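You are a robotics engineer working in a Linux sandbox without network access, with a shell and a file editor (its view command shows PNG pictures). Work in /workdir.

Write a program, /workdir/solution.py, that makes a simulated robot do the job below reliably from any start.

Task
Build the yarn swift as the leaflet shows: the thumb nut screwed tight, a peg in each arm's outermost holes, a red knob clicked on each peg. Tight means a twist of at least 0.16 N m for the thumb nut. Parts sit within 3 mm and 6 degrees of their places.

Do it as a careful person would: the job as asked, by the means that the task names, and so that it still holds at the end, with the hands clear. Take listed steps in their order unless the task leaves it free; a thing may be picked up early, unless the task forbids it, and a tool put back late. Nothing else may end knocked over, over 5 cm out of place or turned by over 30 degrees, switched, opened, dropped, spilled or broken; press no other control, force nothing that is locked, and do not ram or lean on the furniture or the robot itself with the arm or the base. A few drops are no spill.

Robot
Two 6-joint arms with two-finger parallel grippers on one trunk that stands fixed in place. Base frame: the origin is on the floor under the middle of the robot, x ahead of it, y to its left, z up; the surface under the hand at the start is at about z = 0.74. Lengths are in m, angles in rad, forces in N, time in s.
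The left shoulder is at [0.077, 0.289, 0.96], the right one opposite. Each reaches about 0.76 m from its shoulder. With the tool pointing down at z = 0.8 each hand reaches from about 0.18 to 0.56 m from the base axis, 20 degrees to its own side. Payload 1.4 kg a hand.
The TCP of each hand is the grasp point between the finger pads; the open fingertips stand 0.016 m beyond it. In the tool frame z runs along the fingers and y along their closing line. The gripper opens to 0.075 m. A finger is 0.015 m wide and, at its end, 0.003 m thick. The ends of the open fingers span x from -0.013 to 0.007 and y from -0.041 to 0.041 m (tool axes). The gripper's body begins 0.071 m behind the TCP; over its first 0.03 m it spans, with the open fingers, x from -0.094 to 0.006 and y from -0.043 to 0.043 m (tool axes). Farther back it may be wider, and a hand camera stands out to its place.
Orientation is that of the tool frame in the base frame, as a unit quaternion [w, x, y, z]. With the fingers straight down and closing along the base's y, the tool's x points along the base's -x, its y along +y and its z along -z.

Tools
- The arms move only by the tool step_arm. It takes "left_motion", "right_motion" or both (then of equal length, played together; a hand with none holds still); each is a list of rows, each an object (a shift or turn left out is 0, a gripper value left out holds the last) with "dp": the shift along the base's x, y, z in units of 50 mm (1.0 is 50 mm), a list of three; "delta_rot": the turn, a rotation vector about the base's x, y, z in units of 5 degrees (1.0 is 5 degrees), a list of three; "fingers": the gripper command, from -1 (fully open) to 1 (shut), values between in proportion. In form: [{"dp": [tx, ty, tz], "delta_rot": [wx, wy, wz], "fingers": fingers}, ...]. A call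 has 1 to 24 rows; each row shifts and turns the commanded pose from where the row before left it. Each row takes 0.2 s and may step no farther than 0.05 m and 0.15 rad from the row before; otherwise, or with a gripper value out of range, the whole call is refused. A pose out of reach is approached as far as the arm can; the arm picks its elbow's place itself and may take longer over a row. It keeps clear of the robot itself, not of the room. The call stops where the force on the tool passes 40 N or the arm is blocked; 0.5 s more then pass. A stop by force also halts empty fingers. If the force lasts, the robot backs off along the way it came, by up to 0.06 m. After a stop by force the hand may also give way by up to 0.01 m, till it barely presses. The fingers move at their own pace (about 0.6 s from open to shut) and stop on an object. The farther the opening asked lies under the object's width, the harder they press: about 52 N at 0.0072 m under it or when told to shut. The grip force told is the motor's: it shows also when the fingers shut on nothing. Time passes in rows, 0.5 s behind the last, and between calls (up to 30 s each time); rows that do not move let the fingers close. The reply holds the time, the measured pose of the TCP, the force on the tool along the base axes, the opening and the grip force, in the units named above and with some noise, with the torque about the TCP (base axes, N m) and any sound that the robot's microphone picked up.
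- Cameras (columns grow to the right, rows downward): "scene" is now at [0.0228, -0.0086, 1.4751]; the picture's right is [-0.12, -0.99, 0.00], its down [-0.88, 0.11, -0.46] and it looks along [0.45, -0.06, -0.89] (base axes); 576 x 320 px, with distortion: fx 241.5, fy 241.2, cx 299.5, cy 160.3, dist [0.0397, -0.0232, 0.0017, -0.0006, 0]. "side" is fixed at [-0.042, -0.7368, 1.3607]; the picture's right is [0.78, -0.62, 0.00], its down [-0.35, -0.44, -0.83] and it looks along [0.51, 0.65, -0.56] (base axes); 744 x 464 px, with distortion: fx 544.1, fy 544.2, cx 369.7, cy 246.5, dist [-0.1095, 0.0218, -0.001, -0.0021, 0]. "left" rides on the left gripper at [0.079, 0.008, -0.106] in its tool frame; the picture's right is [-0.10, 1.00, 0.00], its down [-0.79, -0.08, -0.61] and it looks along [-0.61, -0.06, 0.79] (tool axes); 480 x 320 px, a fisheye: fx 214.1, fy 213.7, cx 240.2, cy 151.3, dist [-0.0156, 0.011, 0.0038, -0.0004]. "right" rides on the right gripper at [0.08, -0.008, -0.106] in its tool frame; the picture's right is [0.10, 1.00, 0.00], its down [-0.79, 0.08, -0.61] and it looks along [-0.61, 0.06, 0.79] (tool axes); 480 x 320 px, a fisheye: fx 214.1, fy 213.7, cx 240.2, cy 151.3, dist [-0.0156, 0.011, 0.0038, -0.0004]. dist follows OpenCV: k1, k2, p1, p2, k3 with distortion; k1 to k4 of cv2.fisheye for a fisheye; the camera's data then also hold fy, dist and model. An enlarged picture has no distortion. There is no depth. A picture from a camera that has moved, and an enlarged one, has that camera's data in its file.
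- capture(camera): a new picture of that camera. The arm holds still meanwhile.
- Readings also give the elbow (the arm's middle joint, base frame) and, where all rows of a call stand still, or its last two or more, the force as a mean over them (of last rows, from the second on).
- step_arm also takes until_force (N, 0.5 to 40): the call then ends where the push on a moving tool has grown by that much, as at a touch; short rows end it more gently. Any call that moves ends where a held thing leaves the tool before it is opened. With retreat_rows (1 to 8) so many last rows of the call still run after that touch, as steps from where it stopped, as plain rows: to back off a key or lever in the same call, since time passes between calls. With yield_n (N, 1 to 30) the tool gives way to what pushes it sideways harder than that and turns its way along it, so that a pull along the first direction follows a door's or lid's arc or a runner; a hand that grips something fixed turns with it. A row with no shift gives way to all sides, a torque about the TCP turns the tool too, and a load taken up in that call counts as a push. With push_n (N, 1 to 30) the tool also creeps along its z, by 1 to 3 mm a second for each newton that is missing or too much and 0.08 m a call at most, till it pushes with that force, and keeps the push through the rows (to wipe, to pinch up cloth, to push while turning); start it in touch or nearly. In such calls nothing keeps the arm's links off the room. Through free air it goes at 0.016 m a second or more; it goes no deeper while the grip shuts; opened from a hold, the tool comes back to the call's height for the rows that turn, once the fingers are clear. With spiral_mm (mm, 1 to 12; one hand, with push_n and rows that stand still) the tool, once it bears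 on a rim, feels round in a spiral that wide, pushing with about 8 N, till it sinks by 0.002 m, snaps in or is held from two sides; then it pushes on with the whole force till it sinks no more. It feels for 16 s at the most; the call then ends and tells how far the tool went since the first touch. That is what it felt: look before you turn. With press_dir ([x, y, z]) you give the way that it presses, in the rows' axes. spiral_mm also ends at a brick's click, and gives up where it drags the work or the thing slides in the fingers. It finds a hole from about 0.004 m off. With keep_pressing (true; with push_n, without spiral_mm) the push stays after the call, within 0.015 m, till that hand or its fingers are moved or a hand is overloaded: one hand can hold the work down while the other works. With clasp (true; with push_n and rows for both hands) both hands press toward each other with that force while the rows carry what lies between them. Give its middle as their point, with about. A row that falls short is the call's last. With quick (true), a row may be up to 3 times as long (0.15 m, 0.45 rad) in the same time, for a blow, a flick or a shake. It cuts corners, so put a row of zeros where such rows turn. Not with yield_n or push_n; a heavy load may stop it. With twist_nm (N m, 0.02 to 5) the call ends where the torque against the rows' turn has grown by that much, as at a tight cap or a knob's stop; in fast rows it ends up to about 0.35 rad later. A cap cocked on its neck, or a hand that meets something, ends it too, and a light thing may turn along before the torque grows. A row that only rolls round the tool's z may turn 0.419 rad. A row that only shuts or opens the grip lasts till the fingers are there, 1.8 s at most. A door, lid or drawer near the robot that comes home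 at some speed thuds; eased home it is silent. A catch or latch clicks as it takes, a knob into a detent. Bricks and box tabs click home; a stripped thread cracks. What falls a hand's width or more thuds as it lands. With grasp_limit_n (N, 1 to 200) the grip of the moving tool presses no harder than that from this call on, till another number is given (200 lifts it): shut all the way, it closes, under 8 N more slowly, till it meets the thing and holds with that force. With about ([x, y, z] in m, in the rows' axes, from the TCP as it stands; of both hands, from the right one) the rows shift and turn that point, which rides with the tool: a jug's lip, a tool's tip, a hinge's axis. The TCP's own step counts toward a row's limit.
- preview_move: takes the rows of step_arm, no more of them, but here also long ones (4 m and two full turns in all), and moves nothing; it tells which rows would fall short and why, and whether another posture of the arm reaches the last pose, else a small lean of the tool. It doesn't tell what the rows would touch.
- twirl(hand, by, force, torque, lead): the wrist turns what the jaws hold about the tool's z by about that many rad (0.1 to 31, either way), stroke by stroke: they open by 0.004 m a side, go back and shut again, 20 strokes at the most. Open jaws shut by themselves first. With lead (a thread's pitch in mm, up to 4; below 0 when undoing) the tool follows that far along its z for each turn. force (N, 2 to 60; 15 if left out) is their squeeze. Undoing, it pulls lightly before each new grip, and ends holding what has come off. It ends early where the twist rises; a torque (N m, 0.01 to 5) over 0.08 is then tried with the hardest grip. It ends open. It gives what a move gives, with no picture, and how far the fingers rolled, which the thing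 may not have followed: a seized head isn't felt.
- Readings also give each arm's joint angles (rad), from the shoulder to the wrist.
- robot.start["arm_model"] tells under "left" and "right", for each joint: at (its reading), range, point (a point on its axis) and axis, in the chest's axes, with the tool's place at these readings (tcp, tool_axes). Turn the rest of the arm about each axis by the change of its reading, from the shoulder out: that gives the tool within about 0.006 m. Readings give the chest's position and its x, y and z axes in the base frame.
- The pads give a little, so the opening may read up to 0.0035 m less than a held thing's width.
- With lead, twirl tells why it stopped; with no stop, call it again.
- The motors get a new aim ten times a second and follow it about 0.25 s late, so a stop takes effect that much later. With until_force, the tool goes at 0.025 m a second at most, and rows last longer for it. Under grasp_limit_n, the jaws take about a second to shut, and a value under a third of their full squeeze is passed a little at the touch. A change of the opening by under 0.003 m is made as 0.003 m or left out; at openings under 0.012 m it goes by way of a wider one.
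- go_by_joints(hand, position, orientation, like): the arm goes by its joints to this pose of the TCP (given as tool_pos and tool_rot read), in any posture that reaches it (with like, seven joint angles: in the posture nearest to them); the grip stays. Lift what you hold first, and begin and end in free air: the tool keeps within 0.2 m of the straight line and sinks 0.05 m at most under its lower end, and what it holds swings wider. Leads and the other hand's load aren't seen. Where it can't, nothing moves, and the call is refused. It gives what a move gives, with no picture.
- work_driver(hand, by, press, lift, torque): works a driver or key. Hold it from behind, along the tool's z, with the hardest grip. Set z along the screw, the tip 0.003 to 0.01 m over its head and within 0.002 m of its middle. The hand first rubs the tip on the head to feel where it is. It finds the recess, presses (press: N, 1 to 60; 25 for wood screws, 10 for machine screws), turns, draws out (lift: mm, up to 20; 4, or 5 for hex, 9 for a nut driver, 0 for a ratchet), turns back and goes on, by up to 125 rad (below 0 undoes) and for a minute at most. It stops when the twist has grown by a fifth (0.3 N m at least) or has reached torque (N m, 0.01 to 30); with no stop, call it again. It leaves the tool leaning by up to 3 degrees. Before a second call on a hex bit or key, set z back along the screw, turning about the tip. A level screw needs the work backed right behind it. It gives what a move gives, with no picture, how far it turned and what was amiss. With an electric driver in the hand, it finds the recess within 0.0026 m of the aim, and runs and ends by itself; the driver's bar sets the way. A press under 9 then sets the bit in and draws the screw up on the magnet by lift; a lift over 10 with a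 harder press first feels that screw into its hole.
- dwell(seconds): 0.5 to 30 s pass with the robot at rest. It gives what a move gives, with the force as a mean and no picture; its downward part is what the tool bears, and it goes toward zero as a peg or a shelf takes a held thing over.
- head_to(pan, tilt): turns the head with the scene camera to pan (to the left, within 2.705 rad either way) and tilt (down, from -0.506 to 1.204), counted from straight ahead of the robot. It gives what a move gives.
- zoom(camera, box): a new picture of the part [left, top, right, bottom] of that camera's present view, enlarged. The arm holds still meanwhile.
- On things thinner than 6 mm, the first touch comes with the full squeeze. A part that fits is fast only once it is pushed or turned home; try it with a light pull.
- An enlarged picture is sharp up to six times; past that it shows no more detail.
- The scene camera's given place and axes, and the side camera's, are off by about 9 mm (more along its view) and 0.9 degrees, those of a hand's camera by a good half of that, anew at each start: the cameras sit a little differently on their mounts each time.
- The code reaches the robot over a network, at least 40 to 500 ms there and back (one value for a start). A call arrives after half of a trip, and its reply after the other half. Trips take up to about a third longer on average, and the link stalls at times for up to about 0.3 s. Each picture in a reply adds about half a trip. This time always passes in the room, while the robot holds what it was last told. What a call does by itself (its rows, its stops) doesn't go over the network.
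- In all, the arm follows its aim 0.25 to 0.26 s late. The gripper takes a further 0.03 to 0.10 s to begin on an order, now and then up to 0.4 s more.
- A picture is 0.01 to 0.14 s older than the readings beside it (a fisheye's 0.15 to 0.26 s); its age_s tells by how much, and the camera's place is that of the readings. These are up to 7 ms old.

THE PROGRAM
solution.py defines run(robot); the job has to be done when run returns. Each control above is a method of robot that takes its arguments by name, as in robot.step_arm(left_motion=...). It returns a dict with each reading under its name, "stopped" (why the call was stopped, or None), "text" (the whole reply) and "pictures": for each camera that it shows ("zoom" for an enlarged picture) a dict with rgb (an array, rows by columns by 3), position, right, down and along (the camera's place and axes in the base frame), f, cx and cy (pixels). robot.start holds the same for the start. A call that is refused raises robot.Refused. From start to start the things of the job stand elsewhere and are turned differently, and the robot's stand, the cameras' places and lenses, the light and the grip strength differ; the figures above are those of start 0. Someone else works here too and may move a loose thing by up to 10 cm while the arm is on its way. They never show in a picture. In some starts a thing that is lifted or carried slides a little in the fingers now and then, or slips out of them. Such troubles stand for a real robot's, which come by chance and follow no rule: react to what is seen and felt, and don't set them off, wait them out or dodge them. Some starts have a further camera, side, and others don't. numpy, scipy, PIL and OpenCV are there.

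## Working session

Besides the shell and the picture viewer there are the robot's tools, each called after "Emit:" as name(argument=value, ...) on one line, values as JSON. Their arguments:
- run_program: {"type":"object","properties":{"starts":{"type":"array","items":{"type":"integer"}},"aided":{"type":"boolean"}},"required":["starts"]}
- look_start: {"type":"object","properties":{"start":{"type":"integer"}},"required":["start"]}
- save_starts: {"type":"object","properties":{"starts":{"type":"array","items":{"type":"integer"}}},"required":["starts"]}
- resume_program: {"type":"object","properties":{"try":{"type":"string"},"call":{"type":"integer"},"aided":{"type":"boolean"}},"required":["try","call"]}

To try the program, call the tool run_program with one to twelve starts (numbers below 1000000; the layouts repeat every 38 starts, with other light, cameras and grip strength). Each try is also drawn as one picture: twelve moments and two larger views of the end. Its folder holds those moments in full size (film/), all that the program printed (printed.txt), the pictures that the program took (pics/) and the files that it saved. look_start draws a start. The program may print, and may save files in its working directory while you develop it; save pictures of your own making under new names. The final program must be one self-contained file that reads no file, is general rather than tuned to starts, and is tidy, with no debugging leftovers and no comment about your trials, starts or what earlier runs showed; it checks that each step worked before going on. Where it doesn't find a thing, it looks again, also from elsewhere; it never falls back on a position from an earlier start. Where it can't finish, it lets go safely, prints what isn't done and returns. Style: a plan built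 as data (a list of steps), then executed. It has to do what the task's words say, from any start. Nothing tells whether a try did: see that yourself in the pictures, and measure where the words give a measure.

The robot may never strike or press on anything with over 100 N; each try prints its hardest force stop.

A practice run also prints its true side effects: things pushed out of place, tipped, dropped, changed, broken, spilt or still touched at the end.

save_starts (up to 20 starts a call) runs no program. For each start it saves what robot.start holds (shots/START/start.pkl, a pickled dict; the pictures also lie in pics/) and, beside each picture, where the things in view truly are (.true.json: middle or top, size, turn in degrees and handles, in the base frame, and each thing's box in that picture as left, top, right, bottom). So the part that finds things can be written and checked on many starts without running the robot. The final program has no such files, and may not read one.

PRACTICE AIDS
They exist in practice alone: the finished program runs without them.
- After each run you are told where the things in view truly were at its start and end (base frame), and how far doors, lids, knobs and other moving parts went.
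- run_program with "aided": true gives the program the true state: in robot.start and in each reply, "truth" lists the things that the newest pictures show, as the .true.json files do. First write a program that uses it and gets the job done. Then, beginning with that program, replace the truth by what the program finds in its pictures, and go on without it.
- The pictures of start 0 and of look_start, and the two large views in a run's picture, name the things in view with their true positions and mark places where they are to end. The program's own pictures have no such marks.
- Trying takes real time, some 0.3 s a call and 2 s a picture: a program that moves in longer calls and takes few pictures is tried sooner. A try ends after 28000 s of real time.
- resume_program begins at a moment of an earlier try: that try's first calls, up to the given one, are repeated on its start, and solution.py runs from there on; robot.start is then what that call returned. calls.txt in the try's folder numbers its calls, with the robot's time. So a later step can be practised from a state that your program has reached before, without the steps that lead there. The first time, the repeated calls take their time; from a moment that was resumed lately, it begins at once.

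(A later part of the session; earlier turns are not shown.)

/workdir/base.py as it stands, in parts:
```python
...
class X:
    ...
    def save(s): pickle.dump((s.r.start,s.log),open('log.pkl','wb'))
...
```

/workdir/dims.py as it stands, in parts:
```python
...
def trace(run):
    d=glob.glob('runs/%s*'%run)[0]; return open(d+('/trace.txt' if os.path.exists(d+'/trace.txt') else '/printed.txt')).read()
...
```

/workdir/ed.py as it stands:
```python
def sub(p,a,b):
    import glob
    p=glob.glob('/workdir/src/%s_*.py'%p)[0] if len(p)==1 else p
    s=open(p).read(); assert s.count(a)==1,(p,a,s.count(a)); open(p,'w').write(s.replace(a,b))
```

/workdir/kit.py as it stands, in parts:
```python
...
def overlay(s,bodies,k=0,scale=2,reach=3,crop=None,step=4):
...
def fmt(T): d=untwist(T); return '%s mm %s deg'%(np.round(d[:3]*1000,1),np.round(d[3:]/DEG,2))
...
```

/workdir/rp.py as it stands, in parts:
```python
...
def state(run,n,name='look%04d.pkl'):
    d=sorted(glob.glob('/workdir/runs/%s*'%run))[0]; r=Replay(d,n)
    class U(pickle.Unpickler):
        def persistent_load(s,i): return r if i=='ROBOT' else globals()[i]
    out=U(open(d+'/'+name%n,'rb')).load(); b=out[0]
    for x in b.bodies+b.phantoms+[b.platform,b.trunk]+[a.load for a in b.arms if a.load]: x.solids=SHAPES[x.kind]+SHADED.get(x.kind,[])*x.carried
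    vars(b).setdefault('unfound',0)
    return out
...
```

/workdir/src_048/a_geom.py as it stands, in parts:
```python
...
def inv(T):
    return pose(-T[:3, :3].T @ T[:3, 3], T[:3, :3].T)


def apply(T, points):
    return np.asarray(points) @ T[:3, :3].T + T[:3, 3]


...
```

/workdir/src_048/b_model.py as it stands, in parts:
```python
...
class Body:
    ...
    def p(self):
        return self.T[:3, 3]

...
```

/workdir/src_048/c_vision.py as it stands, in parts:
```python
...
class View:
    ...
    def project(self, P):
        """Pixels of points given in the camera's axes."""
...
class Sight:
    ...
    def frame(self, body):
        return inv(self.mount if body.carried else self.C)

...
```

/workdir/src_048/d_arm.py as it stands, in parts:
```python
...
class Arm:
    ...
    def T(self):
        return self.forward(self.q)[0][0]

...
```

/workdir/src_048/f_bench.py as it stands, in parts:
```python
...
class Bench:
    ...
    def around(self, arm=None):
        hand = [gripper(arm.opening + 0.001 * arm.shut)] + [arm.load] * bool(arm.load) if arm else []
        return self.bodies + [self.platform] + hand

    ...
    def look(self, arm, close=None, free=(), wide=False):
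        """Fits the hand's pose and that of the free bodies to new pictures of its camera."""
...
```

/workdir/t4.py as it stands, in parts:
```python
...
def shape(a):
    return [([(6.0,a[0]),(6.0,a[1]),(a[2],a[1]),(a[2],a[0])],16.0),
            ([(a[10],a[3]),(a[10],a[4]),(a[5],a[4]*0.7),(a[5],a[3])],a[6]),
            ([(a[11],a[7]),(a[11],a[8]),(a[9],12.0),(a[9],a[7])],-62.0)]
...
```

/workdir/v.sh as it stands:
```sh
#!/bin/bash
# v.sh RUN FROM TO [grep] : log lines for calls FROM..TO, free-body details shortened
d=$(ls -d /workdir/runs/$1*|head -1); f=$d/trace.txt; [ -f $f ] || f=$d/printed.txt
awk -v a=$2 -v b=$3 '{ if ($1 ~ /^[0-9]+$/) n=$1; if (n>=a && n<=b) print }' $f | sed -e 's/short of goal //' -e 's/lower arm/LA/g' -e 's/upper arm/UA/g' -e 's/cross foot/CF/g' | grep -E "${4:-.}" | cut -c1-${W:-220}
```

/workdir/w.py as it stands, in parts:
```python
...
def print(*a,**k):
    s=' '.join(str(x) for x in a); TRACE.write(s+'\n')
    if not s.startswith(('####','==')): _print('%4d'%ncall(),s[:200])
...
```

```bash
cd /workdir && cat rp.py t55.py st.py ed.py; sed -n 1,264p src/d_arm.py | grep -n "def \|class " 
```

```text
exec(open('dev.py').read())
import sys
@functools.lru_cache(1)
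def logof(d): return pickle.load(open(d+'/log.pkl','rb'))
class Replay(Rec):
    def __init__(s,d,n):
        s.start,log=logof(d); s.log=[]; s.d=d
        base=0
        import re
        m=re.findall(r"RESUME=\('[^']*', ?(\d+)\)",open(d+'/solution.py').read()); s.base=int(m[-1]) if m else 0
        k=n-s.base; s.q=[]
        while k>0 and log[k-1][0] in('capture','zoom'):
            s.q.insert(0,log[k-1]); k-=1
        s.truth=[t for _,_,r in s.q for t in r.get('truth',[])]
    def __getattr__(s,n):
        if n not in('capture','zoom'): raise AttributeError(n)
        def f(**k):
            r=copy.deepcopy([x for x in s.q if x[0]==n and x[1]['camera']==k['camera']][-1][2]) if k['camera']!='scene' else None
            if r and n=='zoom':
                z=[x for x in s.q if x[0]==n and x[1]['camera']==k['camera']]; r=copy.deepcopy(min(z,key=lambda x:np.abs(np.subtract(x[1]['box'],k['box'])).sum())[2])
            if r is None:
                while s.q[0][0]!=n or s.q[0][1]['camera']!='scene': s.q.pop(0)
                r=copy.deepcopy(s.q.pop(0)[2])
            for p in r['pictures'].values():
                p['rgb']=cv2.imread(s.d+'/'+p['rgb'])
            return r
        return f
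def state(run,n,name='look%04d.pkl'):
    d=sorted(glob.glob('/workdir/runs/%s*'%run))[0]; r=Replay(d,n)
    class U(pickle.Unpickler):
        def persistent_load(s,i): return r if i=='ROBOT' else globals()[i]
    out=U(open(d+'/'+name%n,'rb')).load(); b=out[0]
    for x in b.bodies+b.phantoms+[b.platform,b.trunk]+[a.load for a in b.arms if a.load]: x.solids=SHAPES[x.kind]+SHADED.get(x.kind,[])*x.carried
    vars(b).setdefault('unfound',0)
    return out
def sv(sight,bodies,scale=1):
    ims=[overlay(sight,bodies,k,scale,step=4) for k in range(len(sight.views))]
    H=max(i.shape[0] for i in ims); Image.fromarray(np.hstack([np.pad(i,((0,H-i.shape[0]),(0,0),(0,0))) for i in ims])).save('tmp/m.png')
from rp import *
run,n=sys.argv[1],int(sys.argv[2])
b,(arm,close,free,wide)=state(run,n); part=free[0]; T=part.T.copy()
sight=b.look(arm,close,free,wide); print(part.support,part.seen,fmt(inv(T)@part.T))
k=len(sight.views)-1; u,v=(sight.views[k].project(apply(sight.frame(part),part.middle))*4).astype(int)
im=overlay(sight,b.around(arm),k,4,step=3)[max(v-420,0):v+480,max(u-260,0):u+260]
Image.fromarray(im).save('tmp/m.png')
import re,glob,sys,collections,numpy as np
H=collections.defaultdict(list);C=collections.defaultdict(list);F=collections.defaultdict(list);J=[];P=collections.Counter();PF=[]
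for run in sys.argv[1:]:
 for d in sorted(glob.glob('runs/%s*'%run)):
  if not glob.glob(d+'/trace.txt'): continue
  tag=d.split('start')[1]; kind=None; mode=None; last=None
  for l in open(d+'/trace.txt'):
    w=l.split()
    if len(w)<2 or not w[0].isdigit(): continue
    if w[1]=='take': kind=re.search(r'(?:left|right) ([a-z ]+)@',l).group(1)
    if w[1] in('line_up',): mode='hand'
    elif w[1]=='let_go': mode='final' if mode=='hand' else None
    elif w[1] in('recover','take','set_down','screw','push_arms'): mode=None
    if w[1]=='look' and mode:
        m=re.findall(r'\| %s \[([^\]]*)\] ([\d.]+)/(\d+)'%kind,l)
        if m:
            v,s,n=m[0 if mode=='hand' else -1]; v=np.array(v.split(),float)
            (H if mode=='hand' else F)[kind].append((float(s),int(n),tag+':'+w[0]))
            if mode=='hand' and (np.linalg.norm(v[:3])>3 or np.abs(v[3:]).max()>3): J.append('%s:%s %s %s %s'%(tag,w[0],kind,v.tolist(),s))
        if mode=='final': mode=None
    if w[1]=='cross':
        m=re.search(r'\] ([\d.]+)/(\d+)',l); C[kind].append((float(m.group(1)),int(m.group(2)),'IGNORED' in l,tag+':'+w[0]))
    if w[1]=='press' and kind=='knob': last=(round(np.linalg.norm(np.array(re.search(r'\[([^\]]*)\]',l).group(1).split(),float))),re.search(r'F \[([^\]]*)\]',l).group(1).split()[-1])
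    if w[1]=='press_knob': last=(0,0)
    if w[1]=='->' and w[2]=='press_knob': P[last[0],w[3]]+=1
for k in H:
    s=np.array([x[0] for x in H[k]]); print('%-10s hand n%d pct5/25/50 %s low:'%(k,len(s),np.percentile(s,[5,25,50]).round(2)),' '.join('%s=%.2f'%(x[2],x[0]) for x in sorted(H[k])[:8] if x[0]<.62))
    print('           cross n%d ignored %d:'%(len(C[k]),sum(x[2] for x in C[k])),' '.join('%s=%.2f/%d'%(x[3],x[0],x[1]) for x in C[k] if x[2])[:330])
    print('           final',' '.join('%s=%.2f/%d'%(x[2],x[0],x[1]) for x in sorted(F[k])[:6]))
print('\n'.join(J)); print(sorted(P.items()))
def sub(p,a,b):
    import glob
    p=glob.glob('/workdir/src/%s_*.py'%p)[0] if len(p)==1 else p
    s=open(p).read(); assert s.count(a)==1,(p,a,s.count(a)); open(p,'w').write(s.replace(a,b))
12:class Setback(Exception):
16:class Chain:
19:    def __init__(self, model, chest):
29:    def links(self, q):
42:    def forward(self, q):
48:    def solve(self, goals, seed=None, offset=0.0):
67:    def bearing(self, points):
71:    def distance(self, point):
75:class Arm:
81:    def __init__(self, robot, hand):
94:    def note(self, reply):
102:    def forward(self, q):
106:    def solve(self, goals, seed=None):
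111:    def T(self):
114:    def since_look(self):
118:    def correct(self, T):
130:    def rows(self, aims, grip=None):
143:    def send(self, aims, grip=None, **options):
158:    def allowance(self, way):
162:    def follow(self, path, grip=None, free=True, push=0.0, **options):
187:    def press(self, force):
193:    def relax(self):
196:    def rungs(self, q, count):
206:    def line(self, *goals, pace=0.03):
218:    def sweep(self, *corners, pace=0.04):
231:    def move(self, *goals, pace=0.03, **options):
234:    def grip(self, opening, **options):
237:    def trim(self, goal, point, slack, rounds=6, enough=1.0):
```

```bash
cd /workdir && sed -n 75,264p src/d_arm.py; cat dev.py | head -60
```

```text
class Arm:
    """One arm: its readings, what they are off by, and moves that allow for friction.

    Joint angles are always those that are read; poses are always true ones.
    """

    def __init__(self, robot, hand):
        start = robot.start
        chest = pose(start["chest position"], squared(np.array(start["chest axes"]).T))
        self.robot, self.hand, self.chain = robot, hand, Chain(start["arm_model"][hand], chest)
        self.q, self.lag, self.load, self.held = self.chain.home, LAG, None, 0.0
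        self.side, self.error, self.heard, self.shut = np.sign(self.chain.points[0, 1]), np.zeros(12), "", False
        self.goal, self.shunned = None, []                # where it went last, and where things went wrong
        self.doubt = np.diag(np.r_[0.02, 0.02, 0.03, [0.05] * 3, 0.012, 0.012, 0.004, [0.01] * 3] ** 2)
        self.note(start)
        self.aim, self.adrift, self.looked = self.q.copy(), False, None
        self.lens = View(start["pictures"][hand])
        self.mount = inv(self.reading) @ self.lens.T

    def note(self, reply):
        w, *xyz = reply[self.hand + "_tool_rot"]
        self.reading = pose(reply[self.hand + "_tool_pos"], Rotation.from_quat([*xyz, w]).as_matrix())
        self.q = self.chain.solve(self.reading, self.q)[0][0]
        self.opening, self.twist = reply[self.hand + "_opening"], reply[self.hand + "_torque"][2]
        self.heard += str(reply.get("heard") or "")
        return reply

    def forward(self, q):
        T, J = self.chain.forward(q + self.error[:6])
        return nudged(T, self.error[6:]), J

    def solve(self, goals, seed=None):
        return self.chain.solve(nudged(np.reshape(goals, (-1, 4, 4)), -self.error[6:]), seed,
                                self.error[:6])

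    @property
    def T(self):
        return self.forward(self.q)[0][0]

    def since_look(self):
        """How far the joints have gone since the hand was last seen, at most 1; 4 before that."""
        return 4.0 if self.looked is None else min(1.0, np.abs(self.q - self.looked).max())

    def correct(self, T):
        """Shares what the tool is seen to be off by between the joints and a local remainder."""
        moved = min(1.0, self.since_look())
        self.doubt[6:, 6:] += spread(0.5 + 2 * moved, 0.1 + 0.4 * moved)
        poses, J = self.forward(self.q)
        H = np.c_[J[0], np.eye(6)]
        gain = self.doubt @ H.T @ np.linalg.inv(H @ self.doubt @ H.T)
        self.doubt -= gain @ H @ self.doubt
        for _ in range(2):
            self.error += gain @ pose_errors(T[None], self.T[None])[0]
        self.looked = self.q.copy()

    def rows(self, aims, grip=None):
        """Rows that take the commanded pose through these joint angles."""
        poses = self.chain.forward(np.vstack([self.aim, aims]))[0]
        rows = []
        for step in pose_errors(poses[1:], poses[:-1]):
            count = int(max(np.linalg.norm(step[:3]) / 0.049, np.linalg.norm(step[3:]) / 0.148)) + 1
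            row = {"dp": (step[:3] / count / 0.05).tolist(),
                   "delta_rot": (step[3:] / count / (5 * DEG)).tolist()}
            if grip is not None:
                row["fingers"] = float(np.clip(1 - 2 * grip / OPEN, -1, 1))
            rows += [row] * count
        return rows

    def send(self, aims, grip=None, **options):
        aims = np.clip(aims, self.chain.low - 0.02, self.chain.high - 0.004)
        rows = self.rows(aims, grip)
        self.aim, self.shut = aims[-1].copy(), self.shut if grip is None else grip == 0
        for first in range(0, len(rows), 24):
            reply = self.note(self.robot.step_arm(
                **{self.hand + "_motion": rows[first:first + 24]}, **options))
            if reply["stopped"] or any(key.startswith(self.hand + " hand out") for key in reply):
                self.aim, self.adrift = self.q.copy(), True
                break
        if self.load is not None and self.opening < self.held - 0.006:
            kind, self.load = self.load.kind, None
            raise Setback(f"the {kind} has left the fingers")
        return reply

    def allowance(self, way):
        """How far ahead to aim joints that go down (-1), stand (0) or go up (1)."""
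        return np.choose(way + 1, [self.lag[0], self.lag.mean(0), self.lag[1]])

    def follow(self, path, grip=None, free=True, push=0.0, **options):
        """Goes through joint angles, each joint aimed ahead by what its friction takes,
        and by what makes the tool press down with the force push.

        After a move in free air, what is left over goes into the next moves' allowance.
        """
        first, last, way, aims = self.q, self.q.copy(), np.zeros(6, int), []
        for q in path:
            moves = np.abs(q - last) > 1e-3
            way[moves], last[moves] = np.sign(q - last)[moves], q[moves]
            aims.append(last + self.allowance(way))
        aims = list(aims - np.reshape(push, (-1, 1)) * self.forward(np.array(path))[1][:, 2] / STIFFNESS)
        adrift, self.adrift = self.adrift, False
        reply = self.send(aims + aims[-1:] * 2, grip, **options)
        if free and not self.adrift:
            if adrift:
                self.aim += self.q - last
            else:
                stuck = np.abs(self.q - first) < 0.3 * np.abs(last - first)
                left = np.clip(last - self.q, -0.03, 0.03) + stuck * way * SCATTER
                share = 0.5 * np.abs(way) + 0.2 * np.array([-way, way])
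                self.lag = np.clip(self.lag + share * left, LAG - 0.06, LAG + 0.06)
        self.adrift |= adrift and not free
        return reply

    def press(self, force):
        """Pushes from where the tool stands; what gives way takes about 1 N a mm off the force."""
        give = force @ self.forward(self.q)[1][0][:3] / STIFFNESS
        aim = self.q + give + self.allowance((np.sign(give) * (np.abs(give) > 0.004)).astype(int))
        return self.send([self.aim + (aim - self.aim) * t for t in (1 / 3, 2 / 3, 1, 1)])

    def relax(self):
        return self.follow([self.q], free=False)

    def rungs(self, q, count):
        """Joint angles that lift the tool from q in steps of 2 cm; it leans where a joint ends."""
        found, weights = [q], np.array([1, 1, 1, 0.15, 0.15, 0.15])[:, None]
        for _ in range(count):
            A = np.vstack([weights * self.forward(q)[1][0], 0.01 * np.eye(6)])
            room = np.minimum(self.chain.low + 0.07 - q, -1e-6), np.maximum(self.chain.high - 0.07 - q, 1e-6)
            q = q + lsq_linear(A, np.r_[0.02 * Z, np.zeros(9)], room).x
            found.append(q)
        return found

    def line(self, *goals, pace=0.03):
        """Joint angles along straight lines through tool poses."""
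        poses = [self.T]
        for goal in goals:
            T, error = poses[-1], pose_errors(goal[None], poses[-1][None])[0]
            count = int(max(np.linalg.norm(error[:3]), 0.3 * np.linalg.norm(error[3:])) / pace) + 1
            poses += [nudged(T, error * t / count) for t in range(1, count + 1)]
        q, margin = self.solve(poses[1:], self.q)
        if margin.min() < 0:
            raise Setback(f"the {self.hand} hand does not reach that far")
        return q

    def sweep(self, *corners, pace=0.04):
        """Joint angles, a row's length apart, along straight lines through the corners;
        the last steps are shorter, lest the arm swing past the end."""
        path = [self.q]
        for corner in corners:
            q = path[-1]
            poses = self.chain.forward(q + np.linspace(0, 1, 9)[:, None] * (corner - q))[0]
            steps = pose_errors(poses[1:], poses[:-1])
            count = int(8 * max(np.linalg.norm(steps[:, :3], axis=1).max(),
                                0.29 * np.linalg.norm(steps[:, 3:], axis=1).max()) / pace) + 1
            path += [q + (corner - q) * t / count for t in range(1, count + 1)]
        return np.array(path[1:-1] + [path[-2] + (path[-1] - path[-2]) * t for t in (0.55, 0.85, 1)])

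    def move(self, *goals, pace=0.03, **options):
        return self.follow(self.line(*goals, pace=pace), **options)

    def grip(self, opening, **options):
        return self.send([self.aim], opening, **options)

    def trim(self, goal, point, slack, rounds=6, enough=1.0):
        """Nudges those joints that best bring a point of the tool to its place at the goal.

        slack holds, as rows, shifts and turns of about the size that may be left over.
        Gives what is left over in those units.
        """
        weight, at, lag = np.linalg.inv(slack).T, pose(point), self.lag
        for attempt in range(rounds + 1):
            T, J = (a[0] for a in self.forward(self.q))
            J[:3] += np.cross(J[3:].T, T[:3, :3] @ point).T
            A, error = weight @ J, weight @ pose_errors((goal @ at)[None], (T @ at)[None])[0]
            if np.abs(error).max() < enough + 0.06 * attempt or attempt == rounds:
                break
            choices = []
            for chosen in map(np.array, itertools.product((False, True), repeat=6)):
                if chosen.any():
                    step = np.zeros(6)
                    step[chosen] = np.linalg.lstsq(A[:, chosen], error, rcond=None)[0]
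                    scatter = ((A * SCATTER)[:, chosen] ** 2).sum() * (0.3 if attempt < rounds - 3 else 1)
                    choices.append((((error - A @ step) ** 2).sum() + 0.3 * np.abs(step / 0.05).sum()
                                    + scatter, step))
            cost, step = min(choices, key=lambda choice: choice[0])
            if cost > error @ error:
                break
            self.follow([self.q + step])
        if np.abs(error).max() > 2:                       # held up by something else than friction
            self.lag = lag
        return np.abs(error).max()
import glob,pickle,time,json
for _f in sorted(glob.glob('/workdir/src/[a-z]_*.py')): exec(compile(open(_f).read(),_f,'exec'))
from mont import mont
from ld import load
np.set_printoptions(precision=2, suppress=True, linewidth=200)
def q2T(d,h):
    q=d[h+'_tool_rot']; return pose(d[h+'_tool_pos'],Rotation.from_quat([*q[1:],q[0]]).as_matrix())
exec(open('/workdir/kit.py').read())
def all_truth(s):
    th={}
    for f in glob.glob(f'shots/{s}/pics/*.true.json'):
        for t in json.load(open(f))['things']:
            if 'centre' in t: th[(t['name'],tuple(t['centre']))]=t
    return list(th.values())
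```

```bash
cd /workdir && W=200 ./v.sh 048_start83 410 452; ls runs/048_start83 | head -20; ls runs/048_start83 | wc -l
```

```text
 410  look [0.6 -0.3 0.4 0 0 0.1] board 0.80 | peg [-0.3 -0.4 0 0 0 0] 0.94/17 
 410  forget peg@[401, -265, 752]
 411  -> take True
 411 insert right UA@[372, -30, 807] 
 413  travel right [213, -21, 907] off [-0.7 0.4 2.7 0.2 0.6 0]
 413  watcher right 
 414   travel left [350, 240, 1030] off [-3.7 -0.3 3.4 0 -0.3 0.1]
 415   look [-0.8 -0.4 -0.4 0.2 0.1 0.1] board 0.90
 415  line_up right UA@[372, -30, 807]  0.015 left 0
 417   look [-2.2 0.1 -8.3 0.3 0.2 -0.1] board 0.86 | peg [0.3 0.1 0.2 0 -0.3 0] 0.39/90  | foot [0.2 -1.6 0 0 0 -0.5] 0.98/57  | LA [-0.4 1.3 -0.1 0.9 -0.5 -0.6] 1.00/42  | UA [1.2 0.4 -0.1 -0.2 -1.6
 418   cross [0 0.1 -0.1 0 -0.9 0] 0.23/13  base 0.91/103  IGNORED
 420   trim 2 x [3.6 5.3 -8.2 0.5 -1.5 -0.9] -> [-0.5 0.7 0.2 0.4 -1.4 0.7] left 1.1
 421   look [0.1 0.3 0 0.1 0 0] board 0.00 | peg [0.1 0 0.1 0 -0.1 0] 0.37/59  | foot [-1.3 0.2 0 0 0 0.7] 1.00/19  | LA [1.2 0 0 -0.9 -0.7 0] 0.00/0  | UA [0.1 -1.2 0.1 -1.0 1.3 0] 0.87/53 
 422   cross [0.1 0.2 -1.0 0 -1.9 0] 0.92/24  base 0.99/98  
 424   trim 2 x [-0.8 -1.0 4.6 -1.0 1.9 0.7] -> [0 -0.4 -0.7 -1.4 2.2 0.7] left 1.0
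 425   look [0.5 -0.1 0.8 0 -0.2 0] board 0.00 | peg [1.0 -0.1 -0.5 -0.1 -1.0 0] 0.21/62  | foot [0.4 -0.3 0 0 0 0.4] 0.50/28  | LA [-0.5 0.4 0 1.2 0.6 0.1] 0.00/0  | UA [0.4 0.6 0 0.7 -1.3 0.1] 0.93/
 426   cross [-0.3 0.3 -0.6 0 -1.9 0] 0.59/22  base 0.89/109  
 428   trim 2 x [-1.1 -0.4 -4.1 -1.2 3.9 0.8] -> [-0.6 0.4 0.6 -1.1 1.1 3.9] left 1.2
 429   look [0.2 0 0.5 0 -0.1 0] board 0.00 | peg [-1 -0 -12 -0 11 0] 0.26/58  | foot [0.1 -0.6 0 0 0 0] 1.00/16  | LA [0 0.5 0 0 -0.4 -0.1] 0.00/0  | UA [0.5 0 0 -0.4 0 -0.1] 0.88/52 
 430   cross [1.1 0.1 -2.6 0 2.8 0] 0.07/45  base 0.90/106  IGNORED
 433   trim 3 x [-1 1 13 0 -10 4] -> [-0.4 -0.6 0.4 2.5 -1.0 -7.8] left 1.2
 434   look [-1.7 -0.5 -0.4 -0.1 0.3 -0.2] board 1.00 | peg [0.1 0 0.2 0 -0.1 0] 0.25/55  | foot [0.2 2.0 0 0 0 0] 0.76/54  | LA [-0.3 -1.9 0.2 0.1 -0.4 0.2] 1.00/16  | UA [-1.9 0.4 0.2 -0.1 -0.3 -0.1
 435   cross [0.5 0 -1.2 0 -2.0 0] 0.17/23  base 0.76/102  IGNORED
 436   trim 1 x [-0.4 0.9 0 2.5 -1.5 -7.7] -> [0.1 0.8 -0.1 2.7 -1.5 -5.2] left 1.4
 437   look [0.1 0.1 -0.1 -0.1 0 0.1] board 0.00 | peg [0.1 -0.1 0 0 0 0] 0.25/56  | foot [-1.8 -0.2 0 0 0 -0.2] 0.67/52  | LA [1.8 0.1 -0.1 -0.4 0.4 0.2] 1.00/14  | UA [0 -1.8 -0.1 0.4 0.4 -0.1] 0.93
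 438   cross [0.4 0 -0.9 0 2.9 0] 0.14/28  base 0.88/102  IGNORED
 438   trim 0 x [-0.2 -0.7 1.1 3.3 -1.0 -5.3] -> [-0.2 -0.7 1.1 3.3 -1.0 -5.3] left 1.5
 439  soft  [0.2 0 -0.7 -0.2 0 -0.1] F [-1.6 -2.6 0.6] tz 0.01 open 0.0125
 439  press_peg right  
 440   soft  [1.7 1.1 -6.6 0 -0.3 0.1] F [3.9 3.2 2.6] tz 0.02 open 0.0125
 441   push 4 [2.2 1.7 -3.3 0.1 -0.3 -0.1] F [-0.2 0.2 8.5] tz -0.05 open 0.0125
 442   press [0 0 -7.0] went [-0.2 -0.2 -1.0 -0.1 0 -0.1] F [-0.2 0.3 9.4]
 443   soft  [0.3 -0.4 0.5 -0.2 -0.2 0.3] F [-3.9 -4.3 -0.7] tz -0.05 open 0.0125
 443   -> press_peg True
 443  let_go right 0.060
 444   grip 0.026 ->0.0257
 447  look [-0.4 1.6 -0.4 0.2 0 0.2] board 0.87 | foot [1.8 -0.9 0 0 0 -1.1] 0.99/116  | LA [-1.7 1.0 0 0.2 0.9 -0.5] 1.00/93  | UA [1.1 1.6 0.1 0.9 -0.1 -0.3] 0.84/119  | peg [1.6 1.9 -0.7 2.1 -1.8 -
#### done: push peg 2 into an outermost hole 44 calls
== checkpoint real 1417s call 447
 447 turn_arms 0.027 0.140
 447 take <c3.5 right peg@[401, -355, 752] pitch 28 along 0 roll 0 tilt 0>
 448  travel left [260, 370, 1010] off [4.2 0.9 -2.2 -0.1 -0.1 -0.2]
 449  travel right [381, -375, 858] off [0.2 0.9 3.3 -0.2 -0.3 0.1]
 449  inspect right peg@[401, -355, 752]
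 451   look [-0 -5 11 -1 0 -0] board 0.91 | peg [0.2 0.2 0 0 0 0.1] 0.98/131 
calls.txt
cross0062.pkl
cross0070.pkl
cross0131.pkl
cross0137.pkl
cross0158.pkl
cross0166.pkl
cross0197.pkl
cross0205.pkl
cross0210.pkl
cross0233.pkl
cross0239.pkl
cross0244.pkl
cross0247.pkl
cross0390.pkl
cross0394.pkl
cross0418.pkl
cross0422.pkl
cross0426.pkl
cross0430.pkl
537
```

```bash
cd /workdir && python3 - <<'E'
from ed import sub
sub('b','"shade": (0.33, -0.01, -0.2),','"shade": (0.18, 0.11, 0.22),')
E
cat > t60.py <<'E'
from rp import *
import re
# replay in-hand looks of a kind over runs
kind=sys.argv[1]
def job(a):
    run,n=a
    b,(arm,close,free,wide)=state(run,n); part=free[0]; T=part.T.copy()
    try: b.look(arm,close,free,wide)
    except Setback as e: return (run,n,-1,0,str(e))
    return (run,n,part.support,part.seen,fmt(inv(T)@part.T))
jobs=[]
for run in sys.argv[2:]:
  for d in sorted(glob.glob('runs/%s*'%run)):
    if not glob.glob(d+'/log.pkl'): continue
    k=None; mode=None
    for l in open(d+'/trace.txt'):
        w=l.split()
        if len(w)<2 or not w[0].isdigit(): continue
        if w[1]=='take': k=re.search(r'(?:left|right) ([a-z ]+)@',l).group(1)
        if w[1]=='line_up': mode='hand'
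        elif w[1] in('let_go','recover','take','set_down','screw','push_arms'): mode=None
        if w[1]=='look' and mode and k==kind and os.path.exists(d+'/look%04d.pkl'%int(w[0])):
            m=re.findall(r'\| %s \[([^\]]*)\] ([\d.]+)/(\d+)'%kind,l)
            jobs.append(((d.split('/')[1],int(w[0])),float(m[0][1])))
import multiprocessing as mp
with mp.Pool(os.cpu_count()) as p: res=p.map(job,[j for j,_ in jobs],8)
old=np.array([o for _,o in jobs]); new=np.array([r[2] for r in res])
print(len(res),'old',np.percentile(old,[1,5,25,50]),'new',np.percentile(new,[1,5,25,50]))
for r,o in sorted(zip(res,old),key=lambda x:x[0][2])[:14]: print(r[0],r[1],'%.2f->%.2f/%d'%(o,r[2],r[3]),r[4])
print('--- big changes')
for r,o in zip(res,old):
    if abs(r[2]-o)>0.15: print(r[0],r[1],'%.2f->%.2f/%d'%(o,r[2],r[3]),r[4])
E
sed -i '1a import os' t60.py; nproc; time python3 t60.py peg 048 2>&1 | tail -60
```

```text
2
122 old [0.25 0.67 0.88 0.94] new [0.34 0.74 0.9  0.96]
048_start83 434 0.25->0.24/55 [ 0.2 -0.1  0.3] mm [-0.03 -0.14 -0.01] deg
048_start83 437 0.25->0.30/56 [ 0.1 -0.1  0.1] mm [-0.03 -0.08  0.  ] deg
048_start83 429 0.26->0.47/59 [-4.9 -0.2 -9.6] mm [-0.17 10.62  0.03] deg
048_start83 425 0.21->0.61/36 [32.9  0.1  1.1] mm [  0.02 -20.15  -0.02] deg
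048_start26 478 0.67->0.68/63 [-0.  -0.1  0.1] mm [-0.05  0.05 -0.  ] deg
048_start26 484 0.73->0.73/60 [ 0.1  0.1 -0.3] mm [ 0.01 -0.18  0.  ] deg
048_start46 400 0.74->0.74/53 [ 0.6 -0.2 -0.7] mm [-0.05 -0.52 -0.01] deg
048_start46 468 0.71->0.74/57 [ 0.1 -0.2 -0.1] mm [-0.08  0.01 -0.01] deg
048_start83 393 0.75->0.74/58 [ 0.6  0.1 -0.9] mm [ 0.08 -0.63 -0.  ] deg
048_start83 421 0.37->0.75/61 [ 0.1 -0.   0.5] mm [-0.07 -0.21  0.  ] deg
048_start83 466 0.78->0.78/50 [-0.1  0.1 -0. ] mm [0.02 0.08 0.01] deg
048_start26 472 0.81->0.81/88 [0.5 0.  0.1] mm [ 0.09 -0.35 -0.  ] deg
048_start83 389 0.76->0.81/105 [0.8 0.1 0.1] mm [-0.07 -0.75 -0.  ] deg
048_start83 417 0.39->0.82/91 [0.3 0.  0.6] mm [-0.11 -0.38 -0.01] deg
--- big changes
048_start83 417 0.39->0.82/91 [0.3 0.  0.6] mm [-0.11 -0.38 -0.01] deg
048_start83 421 0.37->0.75/61 [ 0.1 -0.   0.5] mm [-0.07 -0.21  0.  ] deg
048_start83 425 0.21->0.61/36 [32.9  0.1  1.1] mm [  0.02 -20.15  -0.02] deg
048_start83 429 0.26->0.47/59 [-4.9 -0.2 -9.6] mm [-0.17 10.62  0.03] deg
real	0m22.390s
user	0m42.865s
sys	0m0.539s
```

```bash
cd /workdir && cat > t61.py <<'E'
from rp import *
run=sys.argv[1]; ims=[]
for n in map(int,sys.argv[2:]):
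    b,(arm,close,free,wide)=state(run,n); part=free[0]; T=part.T.copy()
    b.seek=lambda *a: None
    sight=b.look(arm,close,free,wide); print(n,part.support,part.seen,fmt(inv(T)@part.T),part.slack)
    k=len(sight.views)-1; u,v=(sight.views[k].project(apply(sight.frame(part),part.middle))*3).astype(int)
    im=overlay(sight,b.around(arm),k,3,step=3)[max(v-360,0):v+400,max(u-200,0):u+200]
    ims.append(im)
H=max(i.shape[0] for i in ims); Image.fromarray(np.hstack([np.pad(i,((0,H-i.shape[0]),(0,4),(0,0))) for i in ims])).save('tmp/m.png')
E
python3 t61.py 048_start83 417 421 425
```

```text
417 0.8241758241758241 91 [0.3 0.  0.6] mm [-0.11 -0.38 -0.01] deg 1.0
421 0.7540983606557377 61 [ 0.1 -0.   0.5] mm [-0.07 -0.21  0.  ] deg 1.0
425 0.22580645161290322 62 [ 1.  -0.1 -0.4] mm [-0.09 -0.98  0.  ] deg 0.1
```

View /workdir/tmp/m.png

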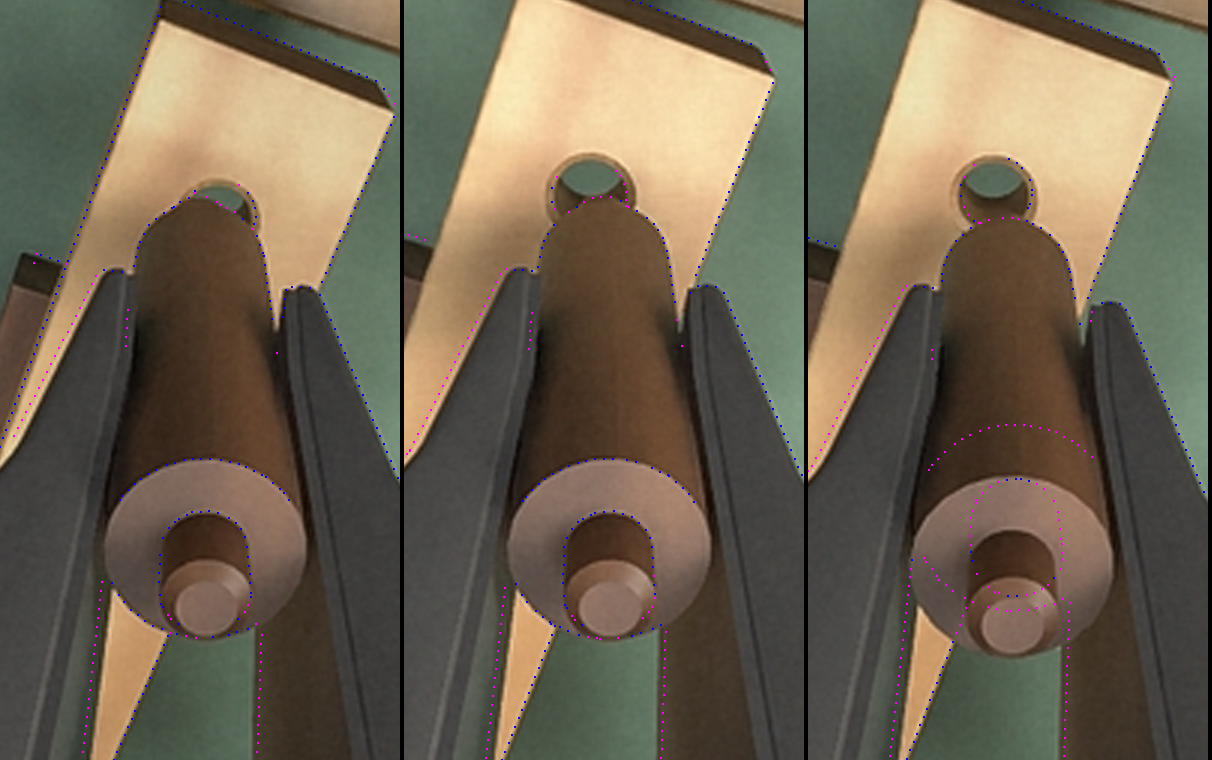

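```bash
cd /workdir && W=175 ./v.sh 048_start26 512 575
```

```text
 512   trim 3 x [2 1 -11 -3 -1 1] -> [0.1 0.4 0.6 -2.1 0 0.5] left 0.8
 513   look [-0.7 -0.3 -0.3 0 0.2 -0.2] board 0.82 | knob [0 0.1 -0.1 0 -0.1 0] 0.70/43  | foot [-0.8 0.4 0 0 0 0.1] 0.00/0  | LA [-0.3 -0.8 -0.2 0.2 0.1 0.2] 1.00/86  | UA [0
 514   cross [0.1 -0.3 -0.5 0.1 -0.1 0] 0.84/19  base 0.92/74  
 515   trim 1 x [0.9 0.6 0.8 -2.4 -0.1 0.8] -> [-0.4 0 -1.1 -2.1 0.1 0.6] left 0.9
 516  soft  [0.6 -0.2 1.9 -0.3 -0.3 0] F [-1.0 2.1 0.2] tz 0.00 open 0.0227
 516  press_knob left  
 517   soft  [-1.1 2.8 -6.0 1.1 0.4 0.5] F [3.6 -3.5 4.7] tz 0.06 open 0.0227
 518   press [0.8 -1.4 -7.8] went [-0.5 -0.6 -3.0 0.2 0.1 -0.1] F [-1.1 1.7 9.1]
 519   press [1 -2 -12] went [-0.8 -1.4 -2.0 -0.1 0.1 -0.2] F [-2 2 13]
 520   !! left {'heard': 'snap'}
 520   press [2 -3 -15] went [-0.5 -0.6 -2.4 -0.1 0.4 -0.1] F [-2 2 18]
 521   soft  [-1.2 -1.2 -3.8 0.2 0.3 -0.3] F [0 0.4 4.8] tz 0.01 open 0.0227
 522   soft  [-0.7 -0.3 1.5 0 0.3 -0.1] F [-4.3 4.6 -1.7] tz -0.08 open 0.0227
 522   -> press_knob True
 522  let_go left 0.045
 523   grip 0.036 ->0.0356
 526  look [0.1 1.0 -0.4 0.3 0 0.1] board 0.93 | foot [0.2 -0.2 0 0 0 -0.1] 0.00/1  | LA [0.1 0.1 0.2 -0.2 0.1 -1.1] 0.97/184  | UA [-0.1 0.2 0.2 0 0.1 -1.2] 1.00/97  | peg [3
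#### done: click knob 1 onto a peg 33 calls
== checkpoint real 1507s call 526
 526 turn_arms -0.007 0.140
 526 take <c2.5 right knob@[356, -435, 749] pitch 4 along 0 roll 0 tilt 0>
 527  travel left [260, 370, 1010] off [3.4 -0.8 -1.6 -0.4 -0.1 -0.1]
 529  grip 0.040 ->0.0400
 529  travel right [351, -433, 818] off [1.8 0.8 6.8 0 -0.6 0.4]
 529  inspect right knob@[356, -435, 749]
 531   look [1.7 2.7 0.7 0.8 0.1 0.6] board 0.98 | knob [-0.4 -0.3 0 0 0 -0.3] 1.00/82 
 532  trim 0 x [-0.8 0.1 -0.6 -0.1 0.2 -0.2] -> [-0.8 0.1 -0.6 -0.1 0.2 -0.2] left 0.4
 533  grip 0.000 ->0.0227
 534  look [0.5 0.6 0.2 -0.3 -0.1 0] board 1.00 | knob [0.2 0.1 0 0 0 -0.1] 0.96/26 
 534  forget knob@[356, -435, 749]
 535  -> take True
 535 insert right peg@[243, -139, 809] 
 536  travel right [242, -138, 938] off [4.6 -1.0 0.5 -0.9 -0.6 -0.3]
 536  watcher right 
 537   travel left [350, 240, 1030] off [-1.2 -0.1 -2.5 0.1 0.8 0.3]
 538   look [-1.1 2.6 0.1 -0.1 0 0.2] board 0.95
 538  line_up right peg@[243, -139, 809]  0.007 left 0
 540   look [-2.5 -1.3 -3.3 -0.3 0 -0.3] board 0.94 | knob [0.7 -0.1 -0.9 0 -0.8 0] 0.75/64  | foot [2.9 -0.6 0 0 0 -1.1] 0.99/136  | LA [0.7 2.9 -0.2 0.2 -0.1 -0.2] 0.80/101 
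 541   cross [0 0 0 0 0 0] 0.00/0  base 0.98/55  IGNORED
 543   trim 2 x [7 4 -10 0 -1 -0] -> [-0.2 -0.2 -1.8 0.3 -0.8 0] left 0.9
 544   look [-0.7 0 0.5 -0.2 -0.1 0.2] board 1.00 | knob [1 0 2 0 -20 0] 0.71/42  | foot [-1.5 1.1 0 0 0 0.6] 1.00/68  | LA [-1.1 -1.3 0 -0.3 0.3 0.2] 0.82/83  | UA [1.2 -1.0 
 545   cross [1.1 0.3 -3.7 0 0.8 0] 0.20/5  base 1.00/52  IGNORED
click knob 2 onto a peg: the knob has turned in the fingers, or its place has
 545 recover
 546  soft  [-0.2 -0.3 0.1 0 0 0] F [0.5 1.1 -0.9] tz 0.01 open 0.0227
 547  soft  [1.7 1.8 0.4 0 0 0] F [-0.3 -0.7 -2.2] tz -0.01 open 0.0227
== checkpoint real 1549s call 547
 548 travel left [260, 370, 1010] off [2.1 -0.9 3.9 0.2 -1.4 -0.2]
 549 travel right [360, -300, 1000] off [2.7 5.3 2.9 0.7 -0.7 0.6]
#### done: find the parts 5 calls
== checkpoint real 1560s call 552
 552 turn_arms -0.013 0.140
 552 insert right peg@[242, -136, 809] 
 553  travel right [245, -135, 936] off [0.4 -1.8 4.1 -0.5 0.4 0]
 553  watcher right 
 554   travel left [350, 240, 1030] off [-0.6 -0.5 -3.4 0.2 1.1 0.2]
 555   look [-0.3 0.8 -0.2 0 -0.1 0] board 0.97
 555  line_up right peg@[242, -136, 809]  0.007 left 0
 557   look [4.2 -0.6 -1.7 0.5 -0.2 -0.3] board 0.93 | knob [-0.1 -0.1 1.8 0 0.7 0] 0.86/64  | foot [-0.9 -1.9 0 0 0 -0.7] 0.99/78  | LA [1.7 -1.0 0.1 0.2 -0.4 0] 0.88/83  | U
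 558   cross [0 0 0 0 0 0] 0.00/0  base 0.98/58  IGNORED
 559   trim 1 x [-1 -1 -12 0 -1 0] -> [0.8 0.7 1.1 0 -1.2 0.4] left 1.0
 560   look [-1.0 0.3 0.4 0.2 0.2 -0.1] board 0.00 | knob [0 -0.1 0 0 0 0] 0.90/42  | foot [-0.5 1.0 0 0 0 -0.4] 1.00/50  | LA [-1.0 -0.5 -0.1 -0.1 0.1 -0.3] 0.86/57  | UA [0.
 561   cross [0 0 0 0 0 0] 0.00/0  base 0.65/57  IGNORED
 562   trim 1 x [1.1 0.3 1.1 -0.3 -1.1 0.1] -> [0.4 0.4 0.2 -0.1 -0.9 1.6] left 0.6
 563   look [0.1 0.4 0.1 0 0 0.1] board 0.00 | knob [0 0 0.2 0 0.3 0] 0.83/42  | foot [-0.1 -0.4 0 0 0 -0.1] 0.98/51  | LA [0.3 -0.1 0 0.1 0 -0.1] 0.96/53  | UA [0.1 0.3 0 -0.
 564   cross [0 0 0 0 0 0] 0.00/0  base 0.66/56  IGNORED
 565   trim 1 x [0.7 0.5 0 -0.4 -1.1 1.4] -> [0 -0.2 0.1 0.1 -1.2 3.0] left 0.5
 566   look [0.1 0.2 0.5 0 -0.1 0] board 0.00 | knob [0.1 0 -0.2 0 -0.4 0] 0.86/42  | foot [-2.0 -0.1 0 0 0 0.2] 0.98/47  | LA [0.1 -1.8 0 -0.7 0.3 -0.5] 0.77/43  | UA [1.8 0.
 567   cross [0 0 0 0 0 0] 0.00/0  base 0.54/56  IGNORED
 567   trim 0 x [0.1 0.2 0.6 -0.4 -0.7 2.3] -> [0.1 0.2 0.6 -0.4 -0.7 2.3] left 0.3
 568  soft  [0.8 0.2 1.5 0.2 -0.4 -0.1] F [-2.0 -0.8 -0.3] tz -0.01 open 0.0227
 568  press_knob right  
 569   soft  [4.4 1.8 -9.2 0 -1.6 -0.1] F [4.0 2.0 6.0] tz -0.04 open 0.0227
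 570   press [1.5 0.8 -7.8] went [0.2 -0.5 -3.6 -0.3 0.5 -0.3] F [-4 -1 11]
 571   press [2 1 -12] went [-0.2 0 -1.9 0 0.5 -0.2] F [-2 -0 15]
 572   press [3 1 -15] went [-0.4 0 -2.5 -0.4 0.5 -0.1] F [-3 0 19]
 573   press [3 2 -18] went [-1.2 -0.1 -2.5 -0.5 0.7 -0.3] F [-3 -1 20]
 574   press [4 2 -21] went [-1.1 -0.6 -4.6 -0.6 1.0 -0.2] F [-4 -1 22]
 575   press [4 2 -23] went [64 18 -46 2 -15 -0] F [-0.3 1.1 1.6]
```

```bash
cd /workdir && python3 st.py 044 045 046 047 048 | grep -v "^ \|hand n" | cut -c1-150 | head -60; W=175 ./v.sh 048_start25 100 135
```

```text
10:141 cross foot [3.8, -0.2, 0.5, 0.1, 1.5, 0.2] 0.85
10:209 cross foot [-1.5, 0.5, -1.9, 0.1, 3.7, 0.3] 0.80
10:328 lower arm [2.1, 0.2, 3.8, -0.2, -0.5, -0.4] 0.93
10:392 nut [-1.0, -1.0, -4.0, -0.0, 12.0, 0.0] 0.63
19:231 upper arm [0.0, -0.1, -4.3, 0.0, -3.5, -0.1] 0.93
50:47 cross foot [2.1, 0.0, 2.2, 0.0, 0.3, -0.2] 0.94
50:293 nut [-11.0, 0.0, 8.0, 0.0, 72.0, -0.0] 0.57
50:722 knob [2.0, 0.0, 3.0, -0.0, -41.0, 0.0] 0.55
50:983 knob [-0.6, -0.1, -3.5, 0.0, 0.7, 0.0] 0.03
49:245 upper arm [3.7, 0.3, -0.9, -0.1, -0.5, -0.6] 0.94
53:84 cross foot [3.2, -0.3, 0.2, 0.1, 0.2, 0.6] 0.92
53:310 nut [-3.0, -0.0, 0.0, 0.0, 12.0, 0.0] 0.52
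21:171 upper arm [-1.8, 0.1, -3.0, -0.1, 5.8, 0.2] 0.97
21:179 upper arm [1.4, 0.4, 1.2, 0.0, -3.4, 0.2] 0.78
23:204 upper arm [1.4, -0.3, 3.0, 0.0, -0.3, 0.5] 0.97
25:168 spacer [-1.3, 0.4, 1.3, 0.0, 3.6, 0.1] 0.75
25:288 lower arm [1.5, 0.2, 2.8, 0.7, -2.3, 1.1] 0.83
25:321 upper arm [1.4, 0.4, 4.0, 0.0, 0.0, 0.3] 0.97
26:544 knob [1.0, 0.0, 2.0, 0.0, -20.0, 0.0] 0.71
27:43 cross foot [0.5, 0.2, -4.1, 0.0, -4.6, -0.3] 0.79
27:62 cross foot [3.0, 0.1, 1.1, 0.1, -1.5, 0.2] 0.98
27:137 lower arm [2.2, 0.3, 2.7, -0.5, -0.7, -0.7] 0.93
27:169 upper arm [2.3, -0.1, 2.8, 0.0, 0.4, -0.1] 0.96
83:389 peg [-1.0, -0.1, 3.1, -0.2, 1.1, 0.0] 0.76
83:429 peg [-1.0, -0.0, -12.0, -0.0, 11.0, 0.0] 0.26
[((12, 'False'), 1), ((12, 'True'), 5), ((15, 'False'), 3), ((15, 'True'), 57), ((18, 'False'), 2), ((18, 'True'), 6), ((23, 'False'), 1), ((24, 'Fals
 100   soft  [-2.2 1.3 -4.7 0.3 0.8 0.5] F [-6.4 2.3 3.3] tz 0.08 open 0.0294
 100   -> slide_down True
 100  let_go left 0.093
 101   grip 0.042 ->0.0426
 104  look [0 1.1 -1.0 0 0.1 0.1] board 0.97 | foot [1.6 1.2 0 0 0 0] 0.79/371 
#### done: lap the CF over the foot 39 calls
== checkpoint real 333s call 104
 104 take <c2.4 left spacer@[360, 240, 749] pitch 12 along 0 roll 0 tilt 0>
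 105  travel right [260, -370, 1010] off [1.4 1.3 0.8 0.7 -0.7 -0.1]
 106  travel left [347, 243, 818] off [-2.0 1.2 3.0 1.3 0.2 0.8]
 106  inspect left spacer@[360, 240, 749]
 108   look [-0.6 0.7 0.6 0 -0.3 0] board 1.00 | spacer [-0.4 0.5 0 0 0 0.2] 0.92/182 
 109  trim 0 x [1.1 -1.1 -0.6 0.2 0.1 0.1] -> [1.1 -1.1 -0.6 0.2 0.1 0.1] left 0.6
 110  grip 0.000 ->0.0384
 111  look [1.2 1.2 0.2 -0.2 0.5 0.1] board 1.00 | spacer [1.1 1.7 0 0 0 0.1] 0.85/61 
 111  forget spacer@[361, 242, 749]
 112  -> take True
 112 insert left foot@[453, 94, 749] 
 113  travel left [450, 96, 880] off [1.3 0.8 1.6 0 -0.2 0.4]
 113  watcher left 
 114   travel right [430, -390, 1010] off [-3.9 1.6 5.3 0.4 0.3 -0.3]
 115   look [-0.2 -0.1 0.1 -0.1 -0.1 0] board 0.85
 115  line_up left foot@[453, 94, 749]  0.072 right 0
 117   look [0 -2.8 1.6 0.7 0.6 0.1] board 0.92 | spacer [0.7 -0.1 0.4 -0.2 -2.3 0] 0.82/90  | foot [2.2 -0.5 0 0 0 -0.4] 0.54/122 
 118   cross [1.4 -0.2 -1.7 0.1 -1.6 0] 1.00/19  base 0.90/153  
 123   trim 5 x [3 2 -13 1 2 -0] -> [0 0.4 1.0 0.5 0.9 0.7] left 0.9
 124   look [-1.2 0.2 -0.2 0.2 0.1 -0.2] board 1.00 | spacer [-0.2 0.1 0.6 0 0.6 0] 0.75/63  | foot [-0.4 0.1 0 0 0 -0.1] 0.57/82 
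 125   cross [0.6 -0.1 -0.8 0 -1.7 0] 0.53/34  base 0.90/173  IGNORED
 127   trim 2 x [1.2 0.3 0.7 -0.1 0.2 0.7] -> [0 -0.1 0.8 -0.1 0.3 0.7] left 0.4
 128  soft  [-2.6 1.3 -5.7 0.6 0.9 0.1] F [-3.8 2.1 1.7] tz 0.00 open 0.0384
 129  push 4 [2.4 -2.0 8.8 -0.6 -0.9 0.1] F [1.0 -0.3 1.8] tz -0.06 open 0.0384
 129  slide_down left  
 130   soft  [3.9 -2.4 -6.0 -0.2 -1.0 0] F [0.1 0.4 4.1] tz -0.03 open 0.0384
 131   soft  [4 -2 -14 -0 -1 0] F [-0.8 1.1 6.6] tz -0.04 open 0.0384
 131   -> slide_down False
the spacer did not go in; once more
 132  soft  [-0.2 -1.5 0.9 -0.2 -0.4 -0.1] F [-1.1 0.3 -3.2] tz 0.01 open 0.0384
 132  line_up left foot@[454, 93, 749]  0.072 right -0.002
 134   look [-0.2 -1.3 -1.2 -0.1 0.1 -0.1] board 0.92 | spacer [-0.7 0.1 0.5 -0.2 1.6 0] 0.74/102  | foot [-3.9 -1.0 0 0 0 0.6] 0.81/160 
 135   cross [0.7 -0.2 -1.0 0.1 -3.3 0] 0.62/29  base 0.89/164  
```

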